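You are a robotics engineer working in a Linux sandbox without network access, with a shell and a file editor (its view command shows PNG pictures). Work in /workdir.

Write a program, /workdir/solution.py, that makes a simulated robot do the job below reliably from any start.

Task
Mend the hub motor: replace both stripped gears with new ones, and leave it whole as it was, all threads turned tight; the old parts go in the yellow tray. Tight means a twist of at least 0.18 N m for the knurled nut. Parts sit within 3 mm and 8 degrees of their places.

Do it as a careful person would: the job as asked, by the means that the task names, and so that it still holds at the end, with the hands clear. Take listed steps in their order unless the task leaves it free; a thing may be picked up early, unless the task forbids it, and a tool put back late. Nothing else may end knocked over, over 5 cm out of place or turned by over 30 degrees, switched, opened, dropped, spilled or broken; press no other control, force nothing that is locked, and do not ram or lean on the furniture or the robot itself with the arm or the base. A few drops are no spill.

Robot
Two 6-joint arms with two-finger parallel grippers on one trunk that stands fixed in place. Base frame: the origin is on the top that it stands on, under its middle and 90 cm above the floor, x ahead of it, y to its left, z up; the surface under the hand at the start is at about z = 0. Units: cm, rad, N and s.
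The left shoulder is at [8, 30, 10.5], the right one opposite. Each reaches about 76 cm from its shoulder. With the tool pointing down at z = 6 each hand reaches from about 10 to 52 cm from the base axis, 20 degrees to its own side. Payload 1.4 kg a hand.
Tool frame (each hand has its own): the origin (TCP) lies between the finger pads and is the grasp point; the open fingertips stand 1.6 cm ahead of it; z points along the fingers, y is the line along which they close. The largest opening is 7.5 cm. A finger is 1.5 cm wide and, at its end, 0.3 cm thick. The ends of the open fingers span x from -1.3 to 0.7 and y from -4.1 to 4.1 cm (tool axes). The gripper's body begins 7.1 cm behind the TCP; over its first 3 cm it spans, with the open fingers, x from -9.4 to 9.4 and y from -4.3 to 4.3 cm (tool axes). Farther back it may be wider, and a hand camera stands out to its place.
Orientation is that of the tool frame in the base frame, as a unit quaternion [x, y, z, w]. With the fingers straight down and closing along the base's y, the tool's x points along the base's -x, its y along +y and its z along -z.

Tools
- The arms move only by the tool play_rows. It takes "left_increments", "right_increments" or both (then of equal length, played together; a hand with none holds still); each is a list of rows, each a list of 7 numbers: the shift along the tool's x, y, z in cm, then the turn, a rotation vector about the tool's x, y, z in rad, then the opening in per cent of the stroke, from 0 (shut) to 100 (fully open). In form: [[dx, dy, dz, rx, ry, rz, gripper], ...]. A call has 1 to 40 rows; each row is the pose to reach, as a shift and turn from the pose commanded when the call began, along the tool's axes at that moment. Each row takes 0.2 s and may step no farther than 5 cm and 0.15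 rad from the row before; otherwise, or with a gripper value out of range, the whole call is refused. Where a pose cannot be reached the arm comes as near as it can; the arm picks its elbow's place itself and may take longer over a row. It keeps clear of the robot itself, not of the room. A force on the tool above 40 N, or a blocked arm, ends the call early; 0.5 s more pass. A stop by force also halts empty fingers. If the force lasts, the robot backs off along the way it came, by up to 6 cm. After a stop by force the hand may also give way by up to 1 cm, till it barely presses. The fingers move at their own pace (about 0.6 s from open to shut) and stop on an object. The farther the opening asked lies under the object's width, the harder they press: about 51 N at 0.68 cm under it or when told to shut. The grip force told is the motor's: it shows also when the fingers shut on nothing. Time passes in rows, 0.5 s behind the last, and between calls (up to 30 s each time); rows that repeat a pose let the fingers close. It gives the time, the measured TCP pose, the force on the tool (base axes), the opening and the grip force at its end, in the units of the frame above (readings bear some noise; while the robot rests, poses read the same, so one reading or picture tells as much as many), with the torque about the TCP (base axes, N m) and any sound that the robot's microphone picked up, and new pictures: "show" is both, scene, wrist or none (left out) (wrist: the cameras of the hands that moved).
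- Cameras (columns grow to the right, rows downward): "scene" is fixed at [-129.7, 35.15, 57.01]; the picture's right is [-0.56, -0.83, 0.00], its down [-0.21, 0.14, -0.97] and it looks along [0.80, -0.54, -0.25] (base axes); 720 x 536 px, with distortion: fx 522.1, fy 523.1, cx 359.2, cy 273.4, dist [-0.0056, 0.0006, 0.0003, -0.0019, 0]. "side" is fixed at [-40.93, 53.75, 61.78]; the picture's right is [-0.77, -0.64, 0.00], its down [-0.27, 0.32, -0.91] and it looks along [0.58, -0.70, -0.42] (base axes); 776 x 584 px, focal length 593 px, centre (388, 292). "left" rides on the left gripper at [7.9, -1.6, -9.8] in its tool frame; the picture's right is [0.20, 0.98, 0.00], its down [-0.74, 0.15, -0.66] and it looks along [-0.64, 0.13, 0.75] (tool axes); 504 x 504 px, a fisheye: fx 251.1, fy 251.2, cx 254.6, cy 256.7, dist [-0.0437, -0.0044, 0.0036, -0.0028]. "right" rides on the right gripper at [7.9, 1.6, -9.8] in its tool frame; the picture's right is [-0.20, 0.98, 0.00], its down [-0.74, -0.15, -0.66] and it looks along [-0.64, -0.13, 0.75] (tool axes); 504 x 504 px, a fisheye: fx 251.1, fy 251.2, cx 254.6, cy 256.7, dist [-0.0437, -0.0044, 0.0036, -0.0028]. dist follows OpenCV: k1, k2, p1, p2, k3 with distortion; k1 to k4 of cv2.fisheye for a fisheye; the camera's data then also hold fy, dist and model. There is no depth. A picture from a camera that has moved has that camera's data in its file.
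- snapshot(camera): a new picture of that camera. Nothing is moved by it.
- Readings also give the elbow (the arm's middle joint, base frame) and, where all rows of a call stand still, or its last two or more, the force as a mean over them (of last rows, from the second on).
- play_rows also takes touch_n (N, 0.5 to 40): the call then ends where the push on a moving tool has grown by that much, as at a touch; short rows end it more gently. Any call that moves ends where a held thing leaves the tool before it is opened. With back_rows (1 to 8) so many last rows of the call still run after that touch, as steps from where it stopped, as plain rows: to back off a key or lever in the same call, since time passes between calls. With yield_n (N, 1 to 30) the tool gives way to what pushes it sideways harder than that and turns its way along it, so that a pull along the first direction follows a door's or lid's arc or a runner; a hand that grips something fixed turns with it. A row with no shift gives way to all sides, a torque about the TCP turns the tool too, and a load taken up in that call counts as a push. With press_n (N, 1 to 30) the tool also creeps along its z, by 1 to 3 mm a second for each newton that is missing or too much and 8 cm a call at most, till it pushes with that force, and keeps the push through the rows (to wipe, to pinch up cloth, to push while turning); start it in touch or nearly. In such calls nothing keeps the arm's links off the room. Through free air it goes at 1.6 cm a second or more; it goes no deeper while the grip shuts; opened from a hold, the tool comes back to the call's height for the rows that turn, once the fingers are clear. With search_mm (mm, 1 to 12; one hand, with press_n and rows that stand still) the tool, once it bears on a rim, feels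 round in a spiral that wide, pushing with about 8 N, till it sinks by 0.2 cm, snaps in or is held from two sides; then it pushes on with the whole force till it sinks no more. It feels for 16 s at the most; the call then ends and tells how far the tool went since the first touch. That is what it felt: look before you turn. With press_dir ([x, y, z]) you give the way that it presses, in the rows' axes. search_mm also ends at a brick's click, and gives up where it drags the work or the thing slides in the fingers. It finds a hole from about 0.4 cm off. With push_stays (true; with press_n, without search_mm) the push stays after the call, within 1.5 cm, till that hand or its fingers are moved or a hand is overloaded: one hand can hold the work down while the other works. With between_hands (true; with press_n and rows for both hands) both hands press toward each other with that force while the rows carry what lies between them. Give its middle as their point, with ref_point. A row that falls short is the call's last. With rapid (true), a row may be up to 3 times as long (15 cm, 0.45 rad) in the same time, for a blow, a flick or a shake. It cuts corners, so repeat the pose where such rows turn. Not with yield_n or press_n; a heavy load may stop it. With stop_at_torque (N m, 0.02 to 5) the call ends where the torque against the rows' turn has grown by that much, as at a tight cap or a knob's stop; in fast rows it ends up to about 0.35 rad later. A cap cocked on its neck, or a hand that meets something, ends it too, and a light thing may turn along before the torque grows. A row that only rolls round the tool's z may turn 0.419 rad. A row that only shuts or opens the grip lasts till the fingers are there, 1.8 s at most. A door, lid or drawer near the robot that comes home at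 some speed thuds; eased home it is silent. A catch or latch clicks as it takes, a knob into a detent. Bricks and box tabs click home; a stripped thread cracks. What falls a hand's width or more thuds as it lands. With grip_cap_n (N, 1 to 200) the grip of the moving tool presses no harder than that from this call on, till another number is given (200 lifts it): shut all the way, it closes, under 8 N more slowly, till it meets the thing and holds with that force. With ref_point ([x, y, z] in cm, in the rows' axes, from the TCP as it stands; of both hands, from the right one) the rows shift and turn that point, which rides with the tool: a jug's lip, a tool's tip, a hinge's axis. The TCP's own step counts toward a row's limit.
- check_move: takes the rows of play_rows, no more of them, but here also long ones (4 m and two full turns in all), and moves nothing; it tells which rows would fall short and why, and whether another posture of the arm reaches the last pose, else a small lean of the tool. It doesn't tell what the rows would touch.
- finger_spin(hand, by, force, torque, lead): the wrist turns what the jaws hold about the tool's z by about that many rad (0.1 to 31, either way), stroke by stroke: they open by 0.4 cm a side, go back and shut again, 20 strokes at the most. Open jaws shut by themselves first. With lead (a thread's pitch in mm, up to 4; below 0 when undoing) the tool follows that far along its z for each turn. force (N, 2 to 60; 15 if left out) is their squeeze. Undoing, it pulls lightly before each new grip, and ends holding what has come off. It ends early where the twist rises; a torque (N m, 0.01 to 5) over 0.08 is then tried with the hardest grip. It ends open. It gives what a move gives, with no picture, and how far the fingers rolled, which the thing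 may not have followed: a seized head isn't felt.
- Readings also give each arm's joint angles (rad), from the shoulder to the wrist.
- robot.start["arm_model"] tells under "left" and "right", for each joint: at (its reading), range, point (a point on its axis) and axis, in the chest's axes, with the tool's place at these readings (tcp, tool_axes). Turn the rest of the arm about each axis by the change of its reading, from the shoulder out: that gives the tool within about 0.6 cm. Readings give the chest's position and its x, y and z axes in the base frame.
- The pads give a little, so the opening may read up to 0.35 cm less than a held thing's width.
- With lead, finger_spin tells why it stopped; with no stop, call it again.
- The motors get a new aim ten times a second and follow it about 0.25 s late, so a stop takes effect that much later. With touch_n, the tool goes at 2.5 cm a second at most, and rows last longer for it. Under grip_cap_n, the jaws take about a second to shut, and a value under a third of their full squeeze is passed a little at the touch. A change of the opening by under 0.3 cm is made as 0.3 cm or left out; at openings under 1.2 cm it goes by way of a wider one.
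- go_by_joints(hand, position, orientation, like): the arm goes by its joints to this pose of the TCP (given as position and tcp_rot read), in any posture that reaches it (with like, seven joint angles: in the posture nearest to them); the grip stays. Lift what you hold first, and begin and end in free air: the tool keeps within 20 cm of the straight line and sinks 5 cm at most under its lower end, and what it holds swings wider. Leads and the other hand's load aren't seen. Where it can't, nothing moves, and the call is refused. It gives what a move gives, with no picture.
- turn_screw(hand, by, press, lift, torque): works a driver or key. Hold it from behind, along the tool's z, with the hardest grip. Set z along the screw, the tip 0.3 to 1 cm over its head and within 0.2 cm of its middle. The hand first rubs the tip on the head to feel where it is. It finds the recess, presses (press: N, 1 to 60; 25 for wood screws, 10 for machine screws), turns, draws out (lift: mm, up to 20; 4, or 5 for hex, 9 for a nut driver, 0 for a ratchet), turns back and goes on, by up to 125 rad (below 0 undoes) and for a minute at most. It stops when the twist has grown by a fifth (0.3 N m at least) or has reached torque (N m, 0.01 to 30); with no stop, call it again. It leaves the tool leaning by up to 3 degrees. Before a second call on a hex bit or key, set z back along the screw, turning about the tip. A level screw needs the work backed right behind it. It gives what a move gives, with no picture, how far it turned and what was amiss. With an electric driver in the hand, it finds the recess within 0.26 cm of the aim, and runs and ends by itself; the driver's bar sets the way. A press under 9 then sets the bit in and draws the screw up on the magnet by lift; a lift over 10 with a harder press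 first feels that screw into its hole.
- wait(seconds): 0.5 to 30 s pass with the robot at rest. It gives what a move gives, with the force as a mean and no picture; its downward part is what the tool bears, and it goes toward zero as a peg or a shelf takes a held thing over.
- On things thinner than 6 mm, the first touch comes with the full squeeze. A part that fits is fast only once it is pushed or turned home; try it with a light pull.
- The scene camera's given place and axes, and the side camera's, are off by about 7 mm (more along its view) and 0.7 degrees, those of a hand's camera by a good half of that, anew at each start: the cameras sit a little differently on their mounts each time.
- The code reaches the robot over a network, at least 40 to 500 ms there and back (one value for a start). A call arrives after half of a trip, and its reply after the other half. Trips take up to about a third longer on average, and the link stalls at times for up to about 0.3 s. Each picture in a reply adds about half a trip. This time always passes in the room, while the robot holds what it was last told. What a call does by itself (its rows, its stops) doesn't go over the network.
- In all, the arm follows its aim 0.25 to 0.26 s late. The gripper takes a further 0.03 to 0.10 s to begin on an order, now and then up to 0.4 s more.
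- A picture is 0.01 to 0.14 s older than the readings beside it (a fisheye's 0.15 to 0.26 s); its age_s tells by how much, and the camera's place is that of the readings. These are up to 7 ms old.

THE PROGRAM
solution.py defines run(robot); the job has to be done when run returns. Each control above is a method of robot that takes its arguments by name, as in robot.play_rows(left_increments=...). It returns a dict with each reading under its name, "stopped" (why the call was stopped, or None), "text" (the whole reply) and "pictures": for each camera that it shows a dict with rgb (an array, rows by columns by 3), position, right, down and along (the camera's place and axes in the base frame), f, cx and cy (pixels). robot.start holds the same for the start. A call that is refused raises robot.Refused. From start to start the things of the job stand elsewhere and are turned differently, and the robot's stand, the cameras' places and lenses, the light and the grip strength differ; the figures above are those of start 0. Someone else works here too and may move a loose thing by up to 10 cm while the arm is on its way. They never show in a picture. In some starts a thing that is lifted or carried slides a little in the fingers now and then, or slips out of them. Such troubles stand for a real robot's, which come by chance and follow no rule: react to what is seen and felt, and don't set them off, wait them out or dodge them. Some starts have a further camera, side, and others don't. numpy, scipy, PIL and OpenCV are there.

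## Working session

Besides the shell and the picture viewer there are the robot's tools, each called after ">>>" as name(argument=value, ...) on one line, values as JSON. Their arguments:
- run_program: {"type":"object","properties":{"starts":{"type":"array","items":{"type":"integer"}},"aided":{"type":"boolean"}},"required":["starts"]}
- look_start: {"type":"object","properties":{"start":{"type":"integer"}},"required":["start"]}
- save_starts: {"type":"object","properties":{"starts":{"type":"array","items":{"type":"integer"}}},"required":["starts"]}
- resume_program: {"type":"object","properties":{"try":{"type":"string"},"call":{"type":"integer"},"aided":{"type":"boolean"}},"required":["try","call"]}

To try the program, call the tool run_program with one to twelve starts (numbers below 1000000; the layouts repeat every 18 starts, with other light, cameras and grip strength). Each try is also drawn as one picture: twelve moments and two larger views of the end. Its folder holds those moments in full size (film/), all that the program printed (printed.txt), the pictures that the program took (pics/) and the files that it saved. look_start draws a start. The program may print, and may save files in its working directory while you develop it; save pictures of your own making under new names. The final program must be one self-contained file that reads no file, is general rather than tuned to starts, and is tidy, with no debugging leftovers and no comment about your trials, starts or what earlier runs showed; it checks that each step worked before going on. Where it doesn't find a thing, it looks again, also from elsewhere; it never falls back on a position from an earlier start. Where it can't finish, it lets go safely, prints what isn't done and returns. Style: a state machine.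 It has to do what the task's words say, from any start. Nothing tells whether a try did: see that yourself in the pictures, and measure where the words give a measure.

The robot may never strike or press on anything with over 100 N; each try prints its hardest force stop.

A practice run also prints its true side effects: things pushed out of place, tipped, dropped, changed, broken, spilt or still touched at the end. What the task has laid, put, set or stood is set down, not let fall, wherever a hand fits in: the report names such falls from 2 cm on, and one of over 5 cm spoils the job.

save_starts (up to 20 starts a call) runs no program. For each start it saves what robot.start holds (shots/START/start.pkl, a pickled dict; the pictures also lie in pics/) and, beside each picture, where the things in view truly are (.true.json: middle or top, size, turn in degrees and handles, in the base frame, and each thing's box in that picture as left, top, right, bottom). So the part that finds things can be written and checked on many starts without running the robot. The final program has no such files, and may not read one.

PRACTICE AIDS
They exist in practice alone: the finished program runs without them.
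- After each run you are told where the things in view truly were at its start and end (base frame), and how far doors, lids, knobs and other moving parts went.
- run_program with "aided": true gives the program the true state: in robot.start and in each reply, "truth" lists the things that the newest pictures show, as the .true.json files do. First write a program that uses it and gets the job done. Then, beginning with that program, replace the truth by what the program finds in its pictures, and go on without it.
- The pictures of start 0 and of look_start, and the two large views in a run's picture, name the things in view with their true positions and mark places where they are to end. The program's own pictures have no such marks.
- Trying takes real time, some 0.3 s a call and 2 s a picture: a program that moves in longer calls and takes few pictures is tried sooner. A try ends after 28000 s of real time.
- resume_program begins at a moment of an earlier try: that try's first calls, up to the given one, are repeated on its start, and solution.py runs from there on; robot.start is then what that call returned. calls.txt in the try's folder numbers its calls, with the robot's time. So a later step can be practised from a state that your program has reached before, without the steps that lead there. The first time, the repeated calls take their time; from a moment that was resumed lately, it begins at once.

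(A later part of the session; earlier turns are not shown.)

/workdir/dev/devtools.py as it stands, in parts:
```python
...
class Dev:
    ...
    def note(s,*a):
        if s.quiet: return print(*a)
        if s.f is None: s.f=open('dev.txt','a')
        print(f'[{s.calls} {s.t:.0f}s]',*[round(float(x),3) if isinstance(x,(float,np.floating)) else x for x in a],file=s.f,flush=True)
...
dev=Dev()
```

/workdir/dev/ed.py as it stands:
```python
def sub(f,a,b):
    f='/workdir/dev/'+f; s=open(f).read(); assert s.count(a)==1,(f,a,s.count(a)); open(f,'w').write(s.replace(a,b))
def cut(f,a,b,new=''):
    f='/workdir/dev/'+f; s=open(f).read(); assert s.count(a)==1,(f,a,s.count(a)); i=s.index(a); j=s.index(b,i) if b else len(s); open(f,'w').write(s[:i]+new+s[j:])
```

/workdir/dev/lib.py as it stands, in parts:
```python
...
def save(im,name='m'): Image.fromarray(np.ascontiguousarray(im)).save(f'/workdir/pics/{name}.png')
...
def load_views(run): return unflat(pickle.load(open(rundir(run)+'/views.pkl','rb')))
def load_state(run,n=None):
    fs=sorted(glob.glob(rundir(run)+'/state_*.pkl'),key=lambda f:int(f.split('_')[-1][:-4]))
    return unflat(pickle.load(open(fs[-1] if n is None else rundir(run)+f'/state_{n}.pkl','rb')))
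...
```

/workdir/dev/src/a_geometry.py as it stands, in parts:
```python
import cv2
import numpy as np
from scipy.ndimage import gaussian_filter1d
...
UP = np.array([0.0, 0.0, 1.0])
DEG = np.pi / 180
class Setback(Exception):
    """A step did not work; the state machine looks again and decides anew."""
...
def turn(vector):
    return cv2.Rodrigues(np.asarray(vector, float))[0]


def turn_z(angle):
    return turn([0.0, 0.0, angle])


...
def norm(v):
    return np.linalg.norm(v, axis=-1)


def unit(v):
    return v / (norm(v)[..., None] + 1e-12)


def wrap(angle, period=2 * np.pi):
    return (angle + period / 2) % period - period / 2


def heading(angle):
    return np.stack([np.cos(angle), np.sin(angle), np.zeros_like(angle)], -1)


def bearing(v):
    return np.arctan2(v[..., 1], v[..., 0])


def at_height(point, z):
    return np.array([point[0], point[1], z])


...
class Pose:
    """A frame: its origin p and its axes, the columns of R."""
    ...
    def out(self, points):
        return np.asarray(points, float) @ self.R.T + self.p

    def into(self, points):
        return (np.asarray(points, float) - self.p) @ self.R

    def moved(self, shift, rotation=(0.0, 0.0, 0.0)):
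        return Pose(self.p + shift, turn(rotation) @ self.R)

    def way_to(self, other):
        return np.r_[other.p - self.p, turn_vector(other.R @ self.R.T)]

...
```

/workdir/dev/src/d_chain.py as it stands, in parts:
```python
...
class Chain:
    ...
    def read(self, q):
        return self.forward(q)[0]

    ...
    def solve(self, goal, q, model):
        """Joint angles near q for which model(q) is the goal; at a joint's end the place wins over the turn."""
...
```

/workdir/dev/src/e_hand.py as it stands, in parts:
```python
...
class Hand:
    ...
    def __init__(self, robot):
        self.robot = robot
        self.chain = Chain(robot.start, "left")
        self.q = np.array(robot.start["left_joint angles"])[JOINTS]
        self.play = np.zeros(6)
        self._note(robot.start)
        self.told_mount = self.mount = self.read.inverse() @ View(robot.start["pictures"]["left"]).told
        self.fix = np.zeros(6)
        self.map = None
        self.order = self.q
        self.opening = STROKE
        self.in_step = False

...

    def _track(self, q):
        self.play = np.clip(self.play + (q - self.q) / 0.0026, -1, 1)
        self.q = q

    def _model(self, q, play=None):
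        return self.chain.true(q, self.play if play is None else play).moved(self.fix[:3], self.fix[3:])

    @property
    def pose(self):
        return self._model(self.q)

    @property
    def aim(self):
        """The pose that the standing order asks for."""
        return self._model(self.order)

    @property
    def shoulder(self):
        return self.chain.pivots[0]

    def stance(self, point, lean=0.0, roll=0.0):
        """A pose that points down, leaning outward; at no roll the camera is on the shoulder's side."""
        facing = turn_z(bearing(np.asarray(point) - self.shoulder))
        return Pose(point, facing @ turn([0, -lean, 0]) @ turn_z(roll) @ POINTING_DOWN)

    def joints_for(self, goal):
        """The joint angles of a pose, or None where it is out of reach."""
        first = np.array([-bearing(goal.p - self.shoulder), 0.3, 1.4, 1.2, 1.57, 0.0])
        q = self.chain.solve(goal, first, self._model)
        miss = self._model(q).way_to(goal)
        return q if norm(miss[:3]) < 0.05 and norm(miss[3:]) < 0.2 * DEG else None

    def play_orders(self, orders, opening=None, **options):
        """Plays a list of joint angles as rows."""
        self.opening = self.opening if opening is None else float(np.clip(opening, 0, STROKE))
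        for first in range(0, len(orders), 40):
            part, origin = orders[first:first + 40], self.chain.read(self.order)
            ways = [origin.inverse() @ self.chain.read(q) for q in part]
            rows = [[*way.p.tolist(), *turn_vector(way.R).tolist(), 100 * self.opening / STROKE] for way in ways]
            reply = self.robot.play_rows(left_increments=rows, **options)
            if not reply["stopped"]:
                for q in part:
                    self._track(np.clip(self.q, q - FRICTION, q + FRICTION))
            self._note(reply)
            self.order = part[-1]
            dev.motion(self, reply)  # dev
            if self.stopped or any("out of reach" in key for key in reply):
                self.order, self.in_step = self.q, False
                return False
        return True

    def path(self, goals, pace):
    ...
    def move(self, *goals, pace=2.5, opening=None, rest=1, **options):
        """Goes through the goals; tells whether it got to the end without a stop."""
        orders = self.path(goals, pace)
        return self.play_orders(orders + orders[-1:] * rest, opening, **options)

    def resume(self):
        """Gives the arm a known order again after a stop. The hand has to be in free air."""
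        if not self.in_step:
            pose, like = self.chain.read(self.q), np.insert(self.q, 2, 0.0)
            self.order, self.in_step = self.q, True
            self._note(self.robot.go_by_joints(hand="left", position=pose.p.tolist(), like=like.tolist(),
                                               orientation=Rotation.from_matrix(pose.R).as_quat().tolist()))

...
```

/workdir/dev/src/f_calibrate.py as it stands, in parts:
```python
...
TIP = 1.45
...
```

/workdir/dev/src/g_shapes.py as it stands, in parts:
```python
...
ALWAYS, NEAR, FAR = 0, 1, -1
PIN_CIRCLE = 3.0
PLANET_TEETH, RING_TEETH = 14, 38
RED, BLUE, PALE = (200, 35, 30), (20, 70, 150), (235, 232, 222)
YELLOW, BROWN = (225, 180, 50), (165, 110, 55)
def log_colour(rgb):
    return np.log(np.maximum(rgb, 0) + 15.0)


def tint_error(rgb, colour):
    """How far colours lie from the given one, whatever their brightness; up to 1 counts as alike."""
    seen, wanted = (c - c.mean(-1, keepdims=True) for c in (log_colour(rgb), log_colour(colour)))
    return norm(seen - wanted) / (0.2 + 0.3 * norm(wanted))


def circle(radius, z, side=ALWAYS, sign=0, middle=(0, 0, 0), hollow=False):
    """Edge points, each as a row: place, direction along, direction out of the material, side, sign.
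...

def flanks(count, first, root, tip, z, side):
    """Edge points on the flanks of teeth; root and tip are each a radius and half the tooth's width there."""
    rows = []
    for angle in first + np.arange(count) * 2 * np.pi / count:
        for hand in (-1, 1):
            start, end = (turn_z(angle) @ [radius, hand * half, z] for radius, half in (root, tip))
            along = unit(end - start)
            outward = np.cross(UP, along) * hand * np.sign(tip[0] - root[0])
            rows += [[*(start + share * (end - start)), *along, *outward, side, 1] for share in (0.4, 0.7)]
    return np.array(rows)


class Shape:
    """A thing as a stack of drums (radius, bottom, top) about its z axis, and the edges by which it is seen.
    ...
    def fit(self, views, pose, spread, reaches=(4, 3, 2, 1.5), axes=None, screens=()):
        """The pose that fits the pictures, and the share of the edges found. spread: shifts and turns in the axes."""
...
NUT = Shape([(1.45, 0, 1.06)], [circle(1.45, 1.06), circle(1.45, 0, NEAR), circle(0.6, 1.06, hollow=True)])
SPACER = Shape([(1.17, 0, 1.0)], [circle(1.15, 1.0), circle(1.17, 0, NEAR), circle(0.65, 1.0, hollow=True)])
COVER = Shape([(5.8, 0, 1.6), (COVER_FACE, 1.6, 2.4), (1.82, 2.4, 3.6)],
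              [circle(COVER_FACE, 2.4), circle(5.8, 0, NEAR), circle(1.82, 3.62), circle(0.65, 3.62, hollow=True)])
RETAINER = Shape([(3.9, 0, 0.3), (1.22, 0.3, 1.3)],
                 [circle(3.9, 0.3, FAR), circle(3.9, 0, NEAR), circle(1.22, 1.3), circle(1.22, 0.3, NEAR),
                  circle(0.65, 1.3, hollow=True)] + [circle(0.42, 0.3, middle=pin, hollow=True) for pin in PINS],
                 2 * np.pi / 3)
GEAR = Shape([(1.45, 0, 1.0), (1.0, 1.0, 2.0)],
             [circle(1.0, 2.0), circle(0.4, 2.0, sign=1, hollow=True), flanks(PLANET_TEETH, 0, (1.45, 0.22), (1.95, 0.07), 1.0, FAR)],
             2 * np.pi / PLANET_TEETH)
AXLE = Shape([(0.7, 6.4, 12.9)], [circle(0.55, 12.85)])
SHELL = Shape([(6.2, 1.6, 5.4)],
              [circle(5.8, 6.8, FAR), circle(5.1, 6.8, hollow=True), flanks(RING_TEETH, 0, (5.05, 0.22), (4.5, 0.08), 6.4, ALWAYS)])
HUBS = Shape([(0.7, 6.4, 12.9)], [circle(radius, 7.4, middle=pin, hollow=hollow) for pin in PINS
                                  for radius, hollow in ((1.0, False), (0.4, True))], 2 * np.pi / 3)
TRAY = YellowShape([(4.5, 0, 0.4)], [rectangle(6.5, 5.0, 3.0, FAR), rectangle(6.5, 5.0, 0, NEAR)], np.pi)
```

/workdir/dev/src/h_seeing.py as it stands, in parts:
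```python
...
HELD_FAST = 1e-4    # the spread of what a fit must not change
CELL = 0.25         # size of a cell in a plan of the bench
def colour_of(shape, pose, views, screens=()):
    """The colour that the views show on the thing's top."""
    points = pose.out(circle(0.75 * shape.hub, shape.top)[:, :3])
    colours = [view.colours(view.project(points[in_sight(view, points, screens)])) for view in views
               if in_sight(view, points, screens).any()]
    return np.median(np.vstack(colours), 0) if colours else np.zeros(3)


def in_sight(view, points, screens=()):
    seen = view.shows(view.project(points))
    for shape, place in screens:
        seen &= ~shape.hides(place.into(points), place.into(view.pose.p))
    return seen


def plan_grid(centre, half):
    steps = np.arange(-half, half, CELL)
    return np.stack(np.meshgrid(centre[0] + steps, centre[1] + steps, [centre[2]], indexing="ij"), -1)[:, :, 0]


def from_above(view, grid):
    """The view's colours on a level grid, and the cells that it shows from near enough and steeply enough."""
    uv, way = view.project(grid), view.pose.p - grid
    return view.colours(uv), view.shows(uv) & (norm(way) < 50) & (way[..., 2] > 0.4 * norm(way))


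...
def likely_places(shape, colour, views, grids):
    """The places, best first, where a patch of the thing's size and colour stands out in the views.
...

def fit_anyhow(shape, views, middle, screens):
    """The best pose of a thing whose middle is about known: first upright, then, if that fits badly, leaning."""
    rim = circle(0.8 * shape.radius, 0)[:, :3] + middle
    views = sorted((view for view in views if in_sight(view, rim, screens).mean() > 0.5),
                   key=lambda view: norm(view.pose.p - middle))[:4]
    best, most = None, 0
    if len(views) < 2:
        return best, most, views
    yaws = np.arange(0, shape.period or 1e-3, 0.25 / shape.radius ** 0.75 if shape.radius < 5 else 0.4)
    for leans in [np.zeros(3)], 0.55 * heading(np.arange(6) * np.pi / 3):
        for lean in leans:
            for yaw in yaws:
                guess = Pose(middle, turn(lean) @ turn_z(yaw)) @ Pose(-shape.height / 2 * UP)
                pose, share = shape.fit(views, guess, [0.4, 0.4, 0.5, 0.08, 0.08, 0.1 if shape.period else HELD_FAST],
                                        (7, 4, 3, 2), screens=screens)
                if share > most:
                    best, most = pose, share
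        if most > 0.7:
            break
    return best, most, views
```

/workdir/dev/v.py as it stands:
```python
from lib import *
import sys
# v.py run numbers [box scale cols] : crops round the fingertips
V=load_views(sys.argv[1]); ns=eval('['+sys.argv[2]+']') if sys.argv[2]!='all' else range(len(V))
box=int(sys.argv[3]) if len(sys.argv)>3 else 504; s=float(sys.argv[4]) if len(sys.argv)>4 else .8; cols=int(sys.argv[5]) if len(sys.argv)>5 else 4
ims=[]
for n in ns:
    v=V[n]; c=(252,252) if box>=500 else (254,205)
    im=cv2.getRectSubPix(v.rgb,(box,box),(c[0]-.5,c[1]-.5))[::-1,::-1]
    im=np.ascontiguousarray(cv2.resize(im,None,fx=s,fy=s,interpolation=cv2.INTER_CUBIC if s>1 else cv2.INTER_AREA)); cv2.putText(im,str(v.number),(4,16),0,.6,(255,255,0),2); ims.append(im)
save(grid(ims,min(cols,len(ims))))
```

View /workdir/pics/m.png

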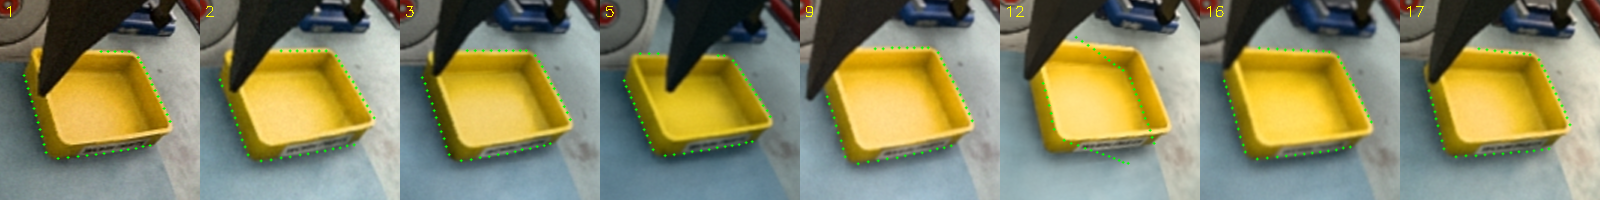

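```bash
cd /workdir/dev && python - <<'EOF'
from ed import *
sub('src/g_shapes.py','''    return norm(seen - wanted) / (0.2 + 0.3 * norm(wanted))
''','''    along = (seen - wanted) @ unit(wanted)
    across = norm(seen - wanted - along[..., None] * unit(wanted))
    return np.hypot(along / (0.22 + 0.4 * norm(wanted)), across / (0.15 + 0.15 * norm(wanted)))
''')
EOF
python v.py 012 1,3,6,7,8,9,15,16,17,18 300 1.0 5
```

```text
(no output)
```

View /workdir/pics/m.png

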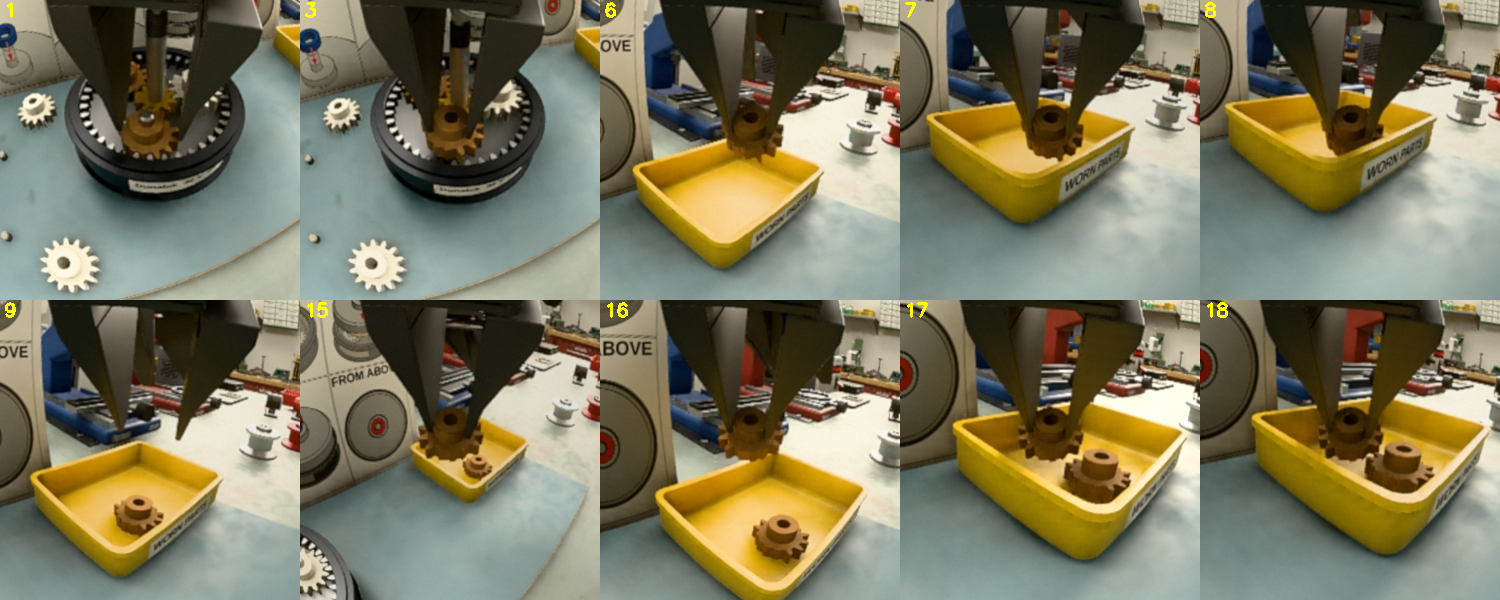

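```bash
cd /workdir/dev && python - <<'EOF'
from ed import *
# shapes
sub('src/g_shapes.py','def flanks(count, first, root, tip, z, side):','def flanks(count, root, tip, z, side, sign=1):')
sub('src/g_shapes.py','for angle in first + np.arange(count)','for angle in np.arange(count)')
sub('src/g_shapes.py','*outward, side, 1] for share in (0.4, 0.7)]','*outward, side, sign] for share in (0.4, 0.7)]')
cut('src/g_shapes.py','GEAR = Shape(','AXLE = ','''GEAR, OLD_GEAR = (Shape([(1.45, 0, 1.0), (1.0, 1.0, 2.0)],
                        [circle(1.0, 2.0), circle(0.4, 2.0, sign=1, hollow=True),
                         flanks(PLANET_TEETH, (1.45, 0.22), (1.95, 0.07), 1.0, FAR, sign)],
                        2 * np.pi / PLANET_TEETH) for sign in (1, 0))
''')
sub('src/g_shapes.py','flanks(RING_TEETH, 0, ','flanks(RING_TEETH, ')
sub('src/g_shapes.py','AXLE = Shape([(0.7, 6.4, 12.9)], [circle(0.55, 12.85)])','AXLE = Shape([(0.62, 6.4, AXLE_TOP)], [circle(0.6, z) for z in np.arange(7, AXLE_TOP, 0.4)])')
sub('src/g_shapes.py','HUBS = Shape([(0.7, 6.4, 12.9)]','HUBS = Shape([(0.7, 6.4, AXLE_TOP)]')
sub('src/g_shapes.py','PIN_CIRCLE = 3.0\n','PIN_CIRCLE, PIN_TOP, AXLE_TOP = 3.0, 7.9, 12.9\n')
cut('src/h_seeing.py','def fit_anyhow',None,'''def fit_anyhow(shape, views, middle, screens):
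    """Fits a thing whose middle is about known: upright first, then leaning. Gives pose, share and the views used."""
    rim = circle(0.8 * shape.radius, 0)[:, :3] + middle
    views = sorted((view for view in views if in_sight(view, rim, screens).mean() > 0.5),
                   key=lambda view: norm(view.pose.p - middle))[:4]
    best, most = None, 0
    if len(views) < 2:
        return best, most, views
    yaws = np.arange(0, shape.period or 1e-3, 0.4 if shape is TRAY else 0.15)
    spread = [0.4, 0.4, 0.5, *[HELD_FAST if shape is TRAY else 0.08] * 2, 0.1 if shape.period else HELD_FAST]
    for leans in [np.zeros(3)], 0.55 * heading(np.arange(6) * np.pi / 3):
        for lean, yaw in itertools.product(leans, yaws):
            guess = Pose(middle, turn(lean) @ turn_z(yaw)) @ Pose(-shape.height / 2 * UP)
            pose, share = shape.fit(views, guess, spread, (12, 7, 4, 3, 2)[shape.radius < 5:], screens=screens)
            if share > most:
                best, most = pose, share
        if most > 0.7 or shape is TRAY:
            break
    return (*shape.fit(views, best, spread, screens=screens), views) if best else (best, most, views)


def plain_cells(views, grid):
    """The cells of a level grid where the views show a bare, even top."""
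    plain, count = np.zeros((2, *grid.shape[:2]))
    for view in views:
        rgb, shown = from_above(view, grid)
        image = log_colour(cv2.medianBlur(np.float32(rgb), 5))
        change = norm(cv2.morphologyEx(image, cv2.MORPH_GRADIENT, np.ones((3, 3))))
        plain += shown & (change < 0.13)
        count += shown
    return (count > 0) & (plain > 0.6 * count)
''')
sub('src/a_geometry.py','import cv2\n','import itertools\n\nimport cv2\n')
sub('src/a_geometry.py','''    def way_to(self''','''    def raised(self, height):
        return self.moved(height * UP)

    @property
    def yaw(self):
        return bearing(self.R[:, 0])

    @property
    def tilt(self):
        return np.arccos(np.clip(self.R[2, 2], -1, 1))

    def way_to(self''')
# hand
cut('src/e_hand.py','    def joints_for','    def play_orders','''    def roll_of(self, pose):
        return wrap(bearing(-pose.R[:, 0]) - bearing(pose.p - self.shoulder))

    def joints_near(self, goal):
        """The joint angles that come nearest to a pose."""
        first = np.array([-bearing(goal.p - self.shoulder), 0.3, 1.4, 1.2, 1.57, 0.0])
        return self.chain.solve(goal, first, self.pose_at)

    def reaches(self, *goals):
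        misses = (self.pose_at(self.joints_near(goal)).way_to(goal) for goal in goals)
        return all(norm(miss[:3]) < 0.05 and norm(miss[3:]) < 0.2 * DEG for miss in misses)

    def least_leaning(self, point, roll=0.0):
        """The stance at a point that leans no more than it has to."""
        for lean in np.arange(0, 60, 3) * DEG:
            if self.reaches(self.stance(point + 1.5 * UP, lean, roll)):
                return self.stance(point, lean, roll)
        raise Setback("a place is out of reach")

''')
s=open('src/e_hand.py').read().replace('self._model','self.pose_at').replace('def _model(self, q, play=None):','def pose_at(self, q):').replace('self.play if play is None else play','self.play'); open('src/e_hand.py','w').write(s)
sub('src/e_hand.py','''    @property
    def shoulder''','''    @property
    def slack(self):
        """How far the order lies beyond the tool."""
        return self.aim.p - self.pose.p

    @property
    def shoulder''')
sub('src/e_hand.py','''"""Plays a list of joint angles as rows."""''','''"""Plays a list of joint angles as rows; a stop is a setback."""''')
sub('src/e_hand.py','''                return False
        return True
''','''                raise Setback(f"the arm stopped short ({self.stopped or 'out of reach'})")
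''')
sub('src/e_hand.py','''        """Goes through the goals; tells whether it got to the end without a stop."""
''','')
sub('src/e_hand.py','        return self.play_orders(orders + ','        self.play_orders(orders + ')
sub('src/e_hand.py','''    def resume(self):''','''    def creep(self, *goals, pace=0.15):
        """Goes from goal to goal, making up for the slack that the joints' friction leaves each time."""
        for goal in goals:
            self.move(goal.moved(self.slack), pace=pace)

    def resume(self):''')
EOF
cat > src/i_room.py <<'EOF'


# ---------------------------------------------------------------- the room round the hand

BOARD = 1.2         # height of the work board over the bench
ARM_FOOT = 6.5      # radius of the arm's foot
PAD = np.array([0.1, 0.0, 0.9])     # the point between the pads that a part's axis goes through
# A finger from its root to its tip: z, x of its back, its thickness.
FINGER_PROFILE = np.array([[-5.0, -5.0, 2.3], [-3.3, -4.1, 1.55], [-1.5, -3.2, 0.78], [TIP, -0.45, 0.3]])
BODY_POINTS = np.array([[x, y, z] for x in (-9.4, 9.4) for y in (-4.3, -2, 0, 2, 4.3) for z in (-7.1, -11.5)]
                       + [[-9.0, 0.0, -20.0]])


def box_distance(*beyond):
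    """Distance from a box, given how far points lie beyond it along each axis; negative inside."""
    beyond = np.stack(beyond, -1)
    return norm(np.maximum(beyond, 0)) + np.minimum(beyond.max(-1), 0)


def gripper_distance(points, opening):
    """Distance of points, in tool axes, from the fingers, the gripper's body and the wrist."""
    x, y, z = points[:, 0], np.abs(points[:, 1]), points[:, 2]
    back, thick = (np.interp(z, FINGER_PROFILE[:, 0], FINGER_PROFILE[:, k]) for k in (1, 2))
    fingers = box_distance(np.maximum(back - x, x - 0.7), np.maximum(opening / 2 - y, y - opening / 2 - thick), z - TIP)
    body = box_distance(np.abs(x) - 9.4, y - 4.3, np.abs(z + 9.3) - 2.2)
    wrist = box_distance(np.hypot(x + 4.4, y) - 4.5, z + 11.5)
    return np.minimum(fingers, np.minimum(body, wrist))


class Thing:
    """Something that stands in the room or is held; pose is None while it is not known where it is."""

    def __init__(self, name, shape, colour=None, pose=None):
        self.name, self.shape, self.colour, self.pose = name, shape, colour, pose
        self.last_seen = None


class Wall:
    """The upright sheet behind the motor, as the plane that most of the map's points near it lie on."""

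    def __init__(self, feature_map, motor):
        points = feature_map.points[np.trace(feature_map.covariance, axis1=1, axis2=2) < 1]
        away = norm((points - motor)[:, :2])
        points = points[(points[:, 2] > motor[2] + 4) & (away > 8) & (away < 35)]
        self.frame, on_it = None, points[:0]
        for a, b, c in np.random.default_rng(0).choice(points, (300, 3)) if len(points) > 30 else ():
            normal = unit(np.cross(b - a, c - a))
            near = points[np.abs((points - a) @ normal) < 0.5]
            if abs(normal[2]) < 0.5 and norm(normal) > 0.5 and len(near) > max(len(on_it), 25):
                on_it = near
        if len(on_it):
            middle = on_it.mean(0)
            normal = np.linalg.svd(on_it - middle, full_matrices=False)[2][2]
            normal *= np.sign((motor - middle) @ normal)
            along = unit(np.cross(UP, normal))
            self.frame = Pose(middle, np.stack([along, np.cross(normal, along), normal], 1))
            self.ends = np.percentile(self.frame.into(on_it)[:, 0], [0, 100]) + [-4, 4]

    def distance(self, points):
        """How far points lie before the wall or beside it; negative behind it."""
        if self.frame is None:
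            return np.full(points.shape[:-1], 99.0)
        local = self.frame.into(points)
        return box_distance(np.abs(local[..., 0] - self.ends.mean()) - np.ptp(self.ends) / 2, local[..., 2])


class Room:
    """What is known to stand near the motor; finds free ways, free spots and lost things."""

    def __init__(self, hand, views, foot):
        self.hand, self.bench = hand, foot[2]
        self.wall = Wall(hand.map, foot)
        self.things = []
        self.grid = plan_grid(at_height(hand.shoulder + [20, 0, 0], self.bench), 45)
        self.bare = cv2.distanceTransform(plain_cells(views, self.grid).astype(np.uint8), cv2.DIST_L2, 5) * CELL

    def others(self, thing):
        return [(other.shape, other.pose) for other in self.things if other is not thing and other.pose]

    def obstacles(self, thing):
        return np.vstack([pose.out(shape.skin) for shape, pose in self.others(thing)])

    def clearance(self, obstacles, tool, opening, load=None):
        """The least gap between the hand, with its load (shape, pose in the hand) if any, and all else."""
        local = tool.into(obstacles[norm(obstacles - tool.p) < 18])
        body = tool.out(BODY_POINTS)
        gaps = [gripper_distance(local, opening), self.wall.distance(body), body[:, 2] - self.bench - BOARD,
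                norm((body - self.hand.shoulder)[:, :2]) - ARM_FOOT]
        if load:
            shape, hold = load
            near = hold.into(local)
            gaps += [box_distance(norm(near[:, :2]) - shape.radius, np.abs(near[:, 2] - shape.height / 2) - shape.height / 2),
                     self.wall.distance((tool @ hold).out(shape.skin))]
        return np.concatenate(gaps).min()

    def travel(self, goal, opening=None, thing=None, hold=None):
        """Swings the hand, with the thing that it holds if any, to the goal by the lowest way that is clear."""
        hand, load = self.hand, (thing.shape, hold) if hold else None
        obstacles = self.obstacles(thing if hold else None)
        lowest = np.vstack([[0, 0, TIP], *([hold.out(thing.shape.skin)] if hold else [])])
        widths = {hand.width, hand.width if opening is None else opening}

        def gap(tool):
            return min(tool.out(lowest)[:, 2].min() - self.bench - BOARD,
                       *(self.clearance(obstacles, tool, width, load) for width in widths))

        ends = [(end, gap(end)) for end in (hand.aim, goal)]
        last, best, most = hand.joints_near(goal), None, -np.inf
        for height, inward in sorted(itertools.product((0, 9, 12, 15, 18, 21), (0, 5)), key=sum):
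            vias = [end.moved(inward * unit(at_height(hand.shoulder - end.p, 0))).raised(max(0, self.bench + height - end.p[2]))
                    for end, _ in ends]
            orders = self._swing([hand.order, *map(hand.joints_near, vias), last])
            tools = [hand.pose_at(q) for q in orders]
            spare = min(gap(tool) - min(2.0, *(there - 0.2 + 0.15 * norm(tool.p - end.p) for end, there in ends))
                        for tool in tools)
            if spare > most:
                best, most = orders, spare
            if spare >= 0:
                break
        dev.note("travel", height, inward, most, [there for _, there in ends])  # dev
        if most < -0.8:
            raise Setback("no clear way was found")
        hand.play_orders(best, opening)

    def _swing(self, stops):
        """Orders along straight lines in joint space, with a short rest at each stop."""
        orders = []
        for a, b in zip(stops, stops[1:]):
            way = self.hand.pose_at(a).way_to(self.hand.pose_at(b))
            count = int(np.ceil(max(norm(way[:3]) / 2.2, np.abs(b - a).sum() / 0.14) - 0.02))
            orders += [*np.linspace(a, b, count + 1)[1:], b] if count else []
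        return orders or stops[-1:]

    def free_spot(self, thing, near):
        """A bare spot on the bench for the thing, not far from near, with room round it for the hand."""
        radius = thing.shape.radius
        room = np.minimum(self.bare, self.wall.distance(self.grid) - 4) - radius
        for shape, pose in self.others(thing):
            room = np.minimum(room, norm((self.grid - pose.p)[..., :2]) - shape.radius - radius - (shape is SHELL) * 12)
        reach = norm((self.grid - self.hand.shoulder)[..., :2])
        score = np.minimum(room, 5) - 0.12 * norm(self.grid - near) - np.maximum(np.abs(reach - 30) - 5, 0)
        best = np.unravel_index(np.where(room > 1.5, score, -np.inf).argmax(), score.shape)
        if room[best] <= 1.5:
            raise Setback(f"there is no free spot for the {thing.name}")
        return self.grid[best]

    def spot(self, thing, views, motor):
        """Seeks the thing in the views; sets its pose and tells whether it was found."""
        shape, others = thing.shape, self.others(thing)
        grids = []
        for level in 0, BOARD, 6.6, 7.6, 9.4, 11.4:
            on_motor = level > BOARD
            grid = plan_grid(motor + (level + shape.height / 2) * UP, 9 if on_motor else 55)
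            off_axis, reach = (norm((grid - point)[..., :2]) for point in (motor, self.hand.shoulder))
            grids.append((grid, ((off_axis < 6.5) == on_motor) & (reach > 12) & (reach < 66) & (self.wall.distance(grid) > 1)))
        places = [place for place in likely_places(shape, thing.colour, views, grids)
                  if not any(other.radius > 0.9 * shape.radius and other is not SHELL
                             and norm(pose.into(place) - other.height / 2 * UP) < 1.6 for other, pose in others)]
        for place in places[:4]:
            pose, share, used = fit_anyhow(shape, views, place, others)
            dev.note("spot", thing.name, place, pose and pose.p, pose and pose.tilt / DEG, share)  # dev
            if share > 0.56 and tint_error(colour_of(shape, pose, used, others), thing.colour) < 1.3:
                thing.pose = pose if pose.tilt > 5 * DEG else Pose(pose.p, turn_z(pose.yaw))
                return True
        return False
EOF
cat > g4.py <<'EOF'
from lib import *
ims=[]
for s in (1,2,3,5,9,12,16,17):
    S=load_state(f'022_start{s}'); hand,face=S['hand'],S['face']; V=load_views(f'022_start{s}')[1:13]; b=face[2]-9.2
    M=Pose(at_height(face,b)); t=time.time(); R=Room(hand,V,M.p); off=M.p-[31.8,6.3,0]
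    R.things=[Thing('shell',SHELL,pose=M),Thing('cover',COVER,pose=M.raised(6.8))]
    print(s,'wall',R.wall.frame.p-off,R.wall.frame.R[:,2],R.wall.ends)
    for th in Thing('tray',TRAY,YELLOW),Thing('g',GEAR,PALE),Thing('g',GEAR,PALE):
        R.things.append(th); dev.note=lambda *a:None; ok=R.spot(th,V,M.p); print('    ',ok,th.pose and ((th.pose.p-off).round(1),round(yaw(th.pose)),round(tilt(th.pose))),end='')
    print(' %.1fs'%(time.time()-t))
    im=np.zeros((*R.bare.shape,3),np.uint8); im[...]=np.clip(R.bare*15+40*(R.bare>0),0,255)[...,None]
    for sh in NUT,SPACER,COVER,RETAINER:
        th=Thing('x',sh); p=R.free_spot(th,M.p); th.pose=Pose(p); R.things.append(th)
    for th in R.things:
        c=(th.pose.p-R.grid[0,0])/CELL; cv2.circle(im,(int(c[1]),int(c[0])),int(th.shape.radius/CELL),(255,255,0),1)
    ims.append(np.ascontiguousarray(im[::-1,::-1]))
save(grid(ims,4))
EOF
python g4.py
```

```text
1 wall [45.28 10.15 11.25] [-0.98 -0.    0.2 ] [-17.71  26.28]Traceback (most recent call last):
  File "/workdir/dev/g4.py", line 9, in <module>
    R.things.append(th); dev.note=lambda *a:None; ok=R.spot(th,V,M.p); print('    ',ok,th.pose and ((th.pose.p-off).round(1),round(yaw(th.pose)),round(tilt(th.pose))),end='')
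                                                     ~~~~~~^^^^^^^^^^
  File "/workdir/dev/src/i_room.py", line 160, in spot
    pose, share, used = fit_anyhow(shape, views, place, others)
                        ~~~~~~~~~~^^^^^^^^^^^^^^^^^^^^^^^^^^^^^
  File "/workdir/dev/src/h_seeing.py", line 82, in fit_anyhow
    pose, share = shape.fit(views, guess, spread, (12, 7, 4, 3, 2)[shape.radius < 5:], screens=screens)
                                                  ~~~~~~~~~~~~~~~~^^^^^^^^^^^^^^^^^^^
TypeError: slice indices must be integers or None or have an __index__ method
```

View /workdir/pics/m.png

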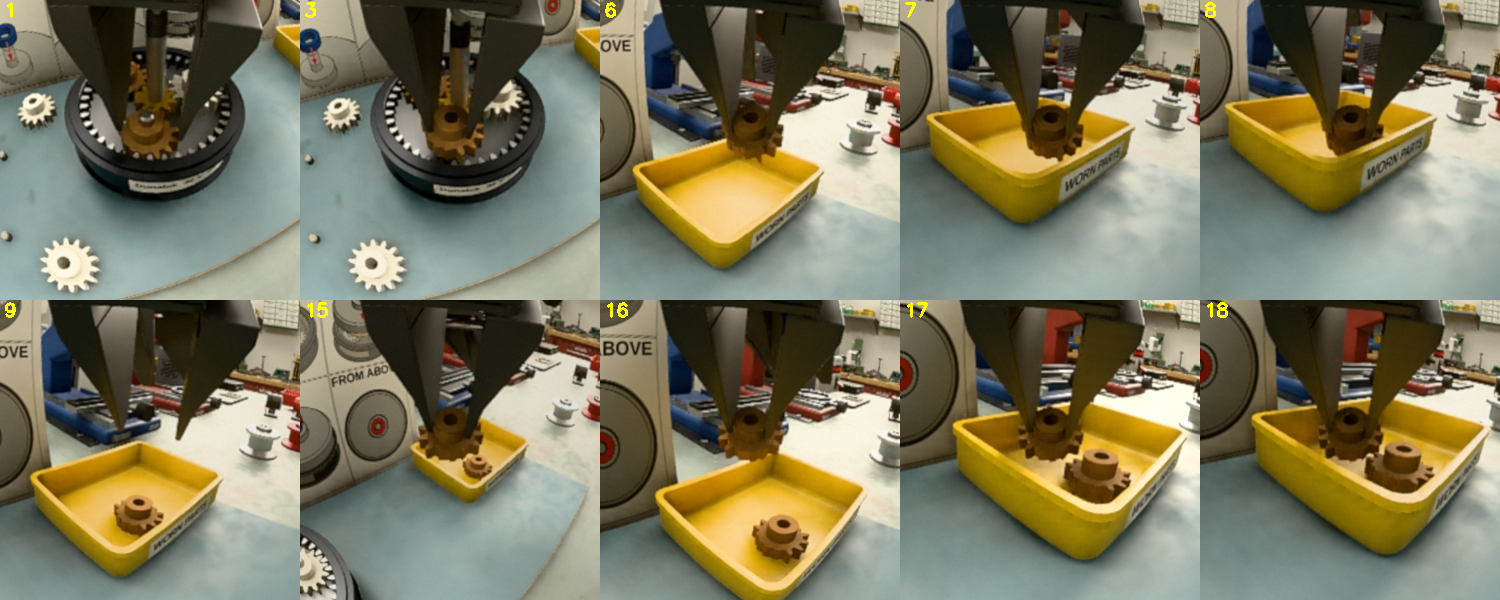

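```bash
cd /workdir/dev && python - <<'EOF'
from ed import *
sub('src/h_seeing.py','(12, 7, 4, 3, 2)[shape.radius < 5:], screens','reaches, screens')
sub('src/h_seeing.py','    for leans in [np','    reaches = (12, 7, 4, 3, 2) if shape.radius > 5 else (7, 4, 3, 2)\n    for leans in [np')
EOF
python g4.py
```

```text
1 wall [45.28 10.15 11.25] [-0.98 -0.    0.2 ] [-17.71  26.28]
     True (array([ 36.4, -21.2,   1.2]), 90, 0)     True (array([20.4, 17.4,  1.2]), 2, 0)     True (array([23.2, 26.4,  0. ]), 24, 0) 8.2s
2 wall [45.38  7.85 11.93] [-0.98 -0.    0.21] [-20.54  25.18]
     True (array([ 36.5, -21.4,   1. ]), 90, 0)     True (array([30.6, 15.6,  1.2]), 26, 0)     True (array([22.1, 16.7,  1.3]), 6, 0) 8.2s
3 wall [45.69  9.77 13.4 ] [-0.98 -0.02  0.21] [-17.43  25.67]
     True (array([ 36.8, -21.3,   1.1]), 91, 0)     True (array([29. , 16.6,  1.3]), 20, 0)     True (array([20.9, 20.6,  1.3]), 7, 0) 8.4s
5 wall [45.57  7.7  12.76] [-0.98 -0.02  0.21] [-19.55  24.87]
     True (array([ 36.9, -21.1,   1.3]), 91, 0)     True (array([23.7, 21. ,  1.3]), 19, 0)     True (array([20.3,  8.9,  1.2]), 22, 36) 11.3s
9 wall [45.55  9.72 12.68] [-0.98 -0.    0.21] [-17.59  25.79]
     True (array([ 36.3, -21.2,   1.2]), 90, 0)     True (array([21.6, 16.1,  1.3]), 28, 0)     True (array([25.8, 26.2,  0.1]), 19, 0) 18.4s
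12 wall [45.21  8.79 10.94] [-0.98  0.01  0.21] [-17.79  30.18]
     True (array([ 36.1, -21.2,   1.1]), 89, 0)     True (array([38.1, 15.8,  1.3]), 14, 0)     True (array([28.3, 21.2,  1.3]), 9, 0) 10.3s
16 wall [45.58  9.12 12.85] [-0.98  0.    0.21] [-17.79  31.45]
     True (array([ 36.2, -21.1,   1.3]), 90, 0)     True (array([29.9, 18.5,  1.3]), 10, 0)     True (array([34.8, 15.4,  1.3]), 13, 0) 8.7s
17 wall [45.45 10.32 11.99] [-0.98  0.01  0.21] [-17.48  27.04]
     True (array([ 36.1, -21.2,   1.2]), 89, 0)     True (array([34. , 19.5,  1.3]), 6, 0)     True (array([23.8, 22.9,  1.3]), -7, 0) 10.3s
```

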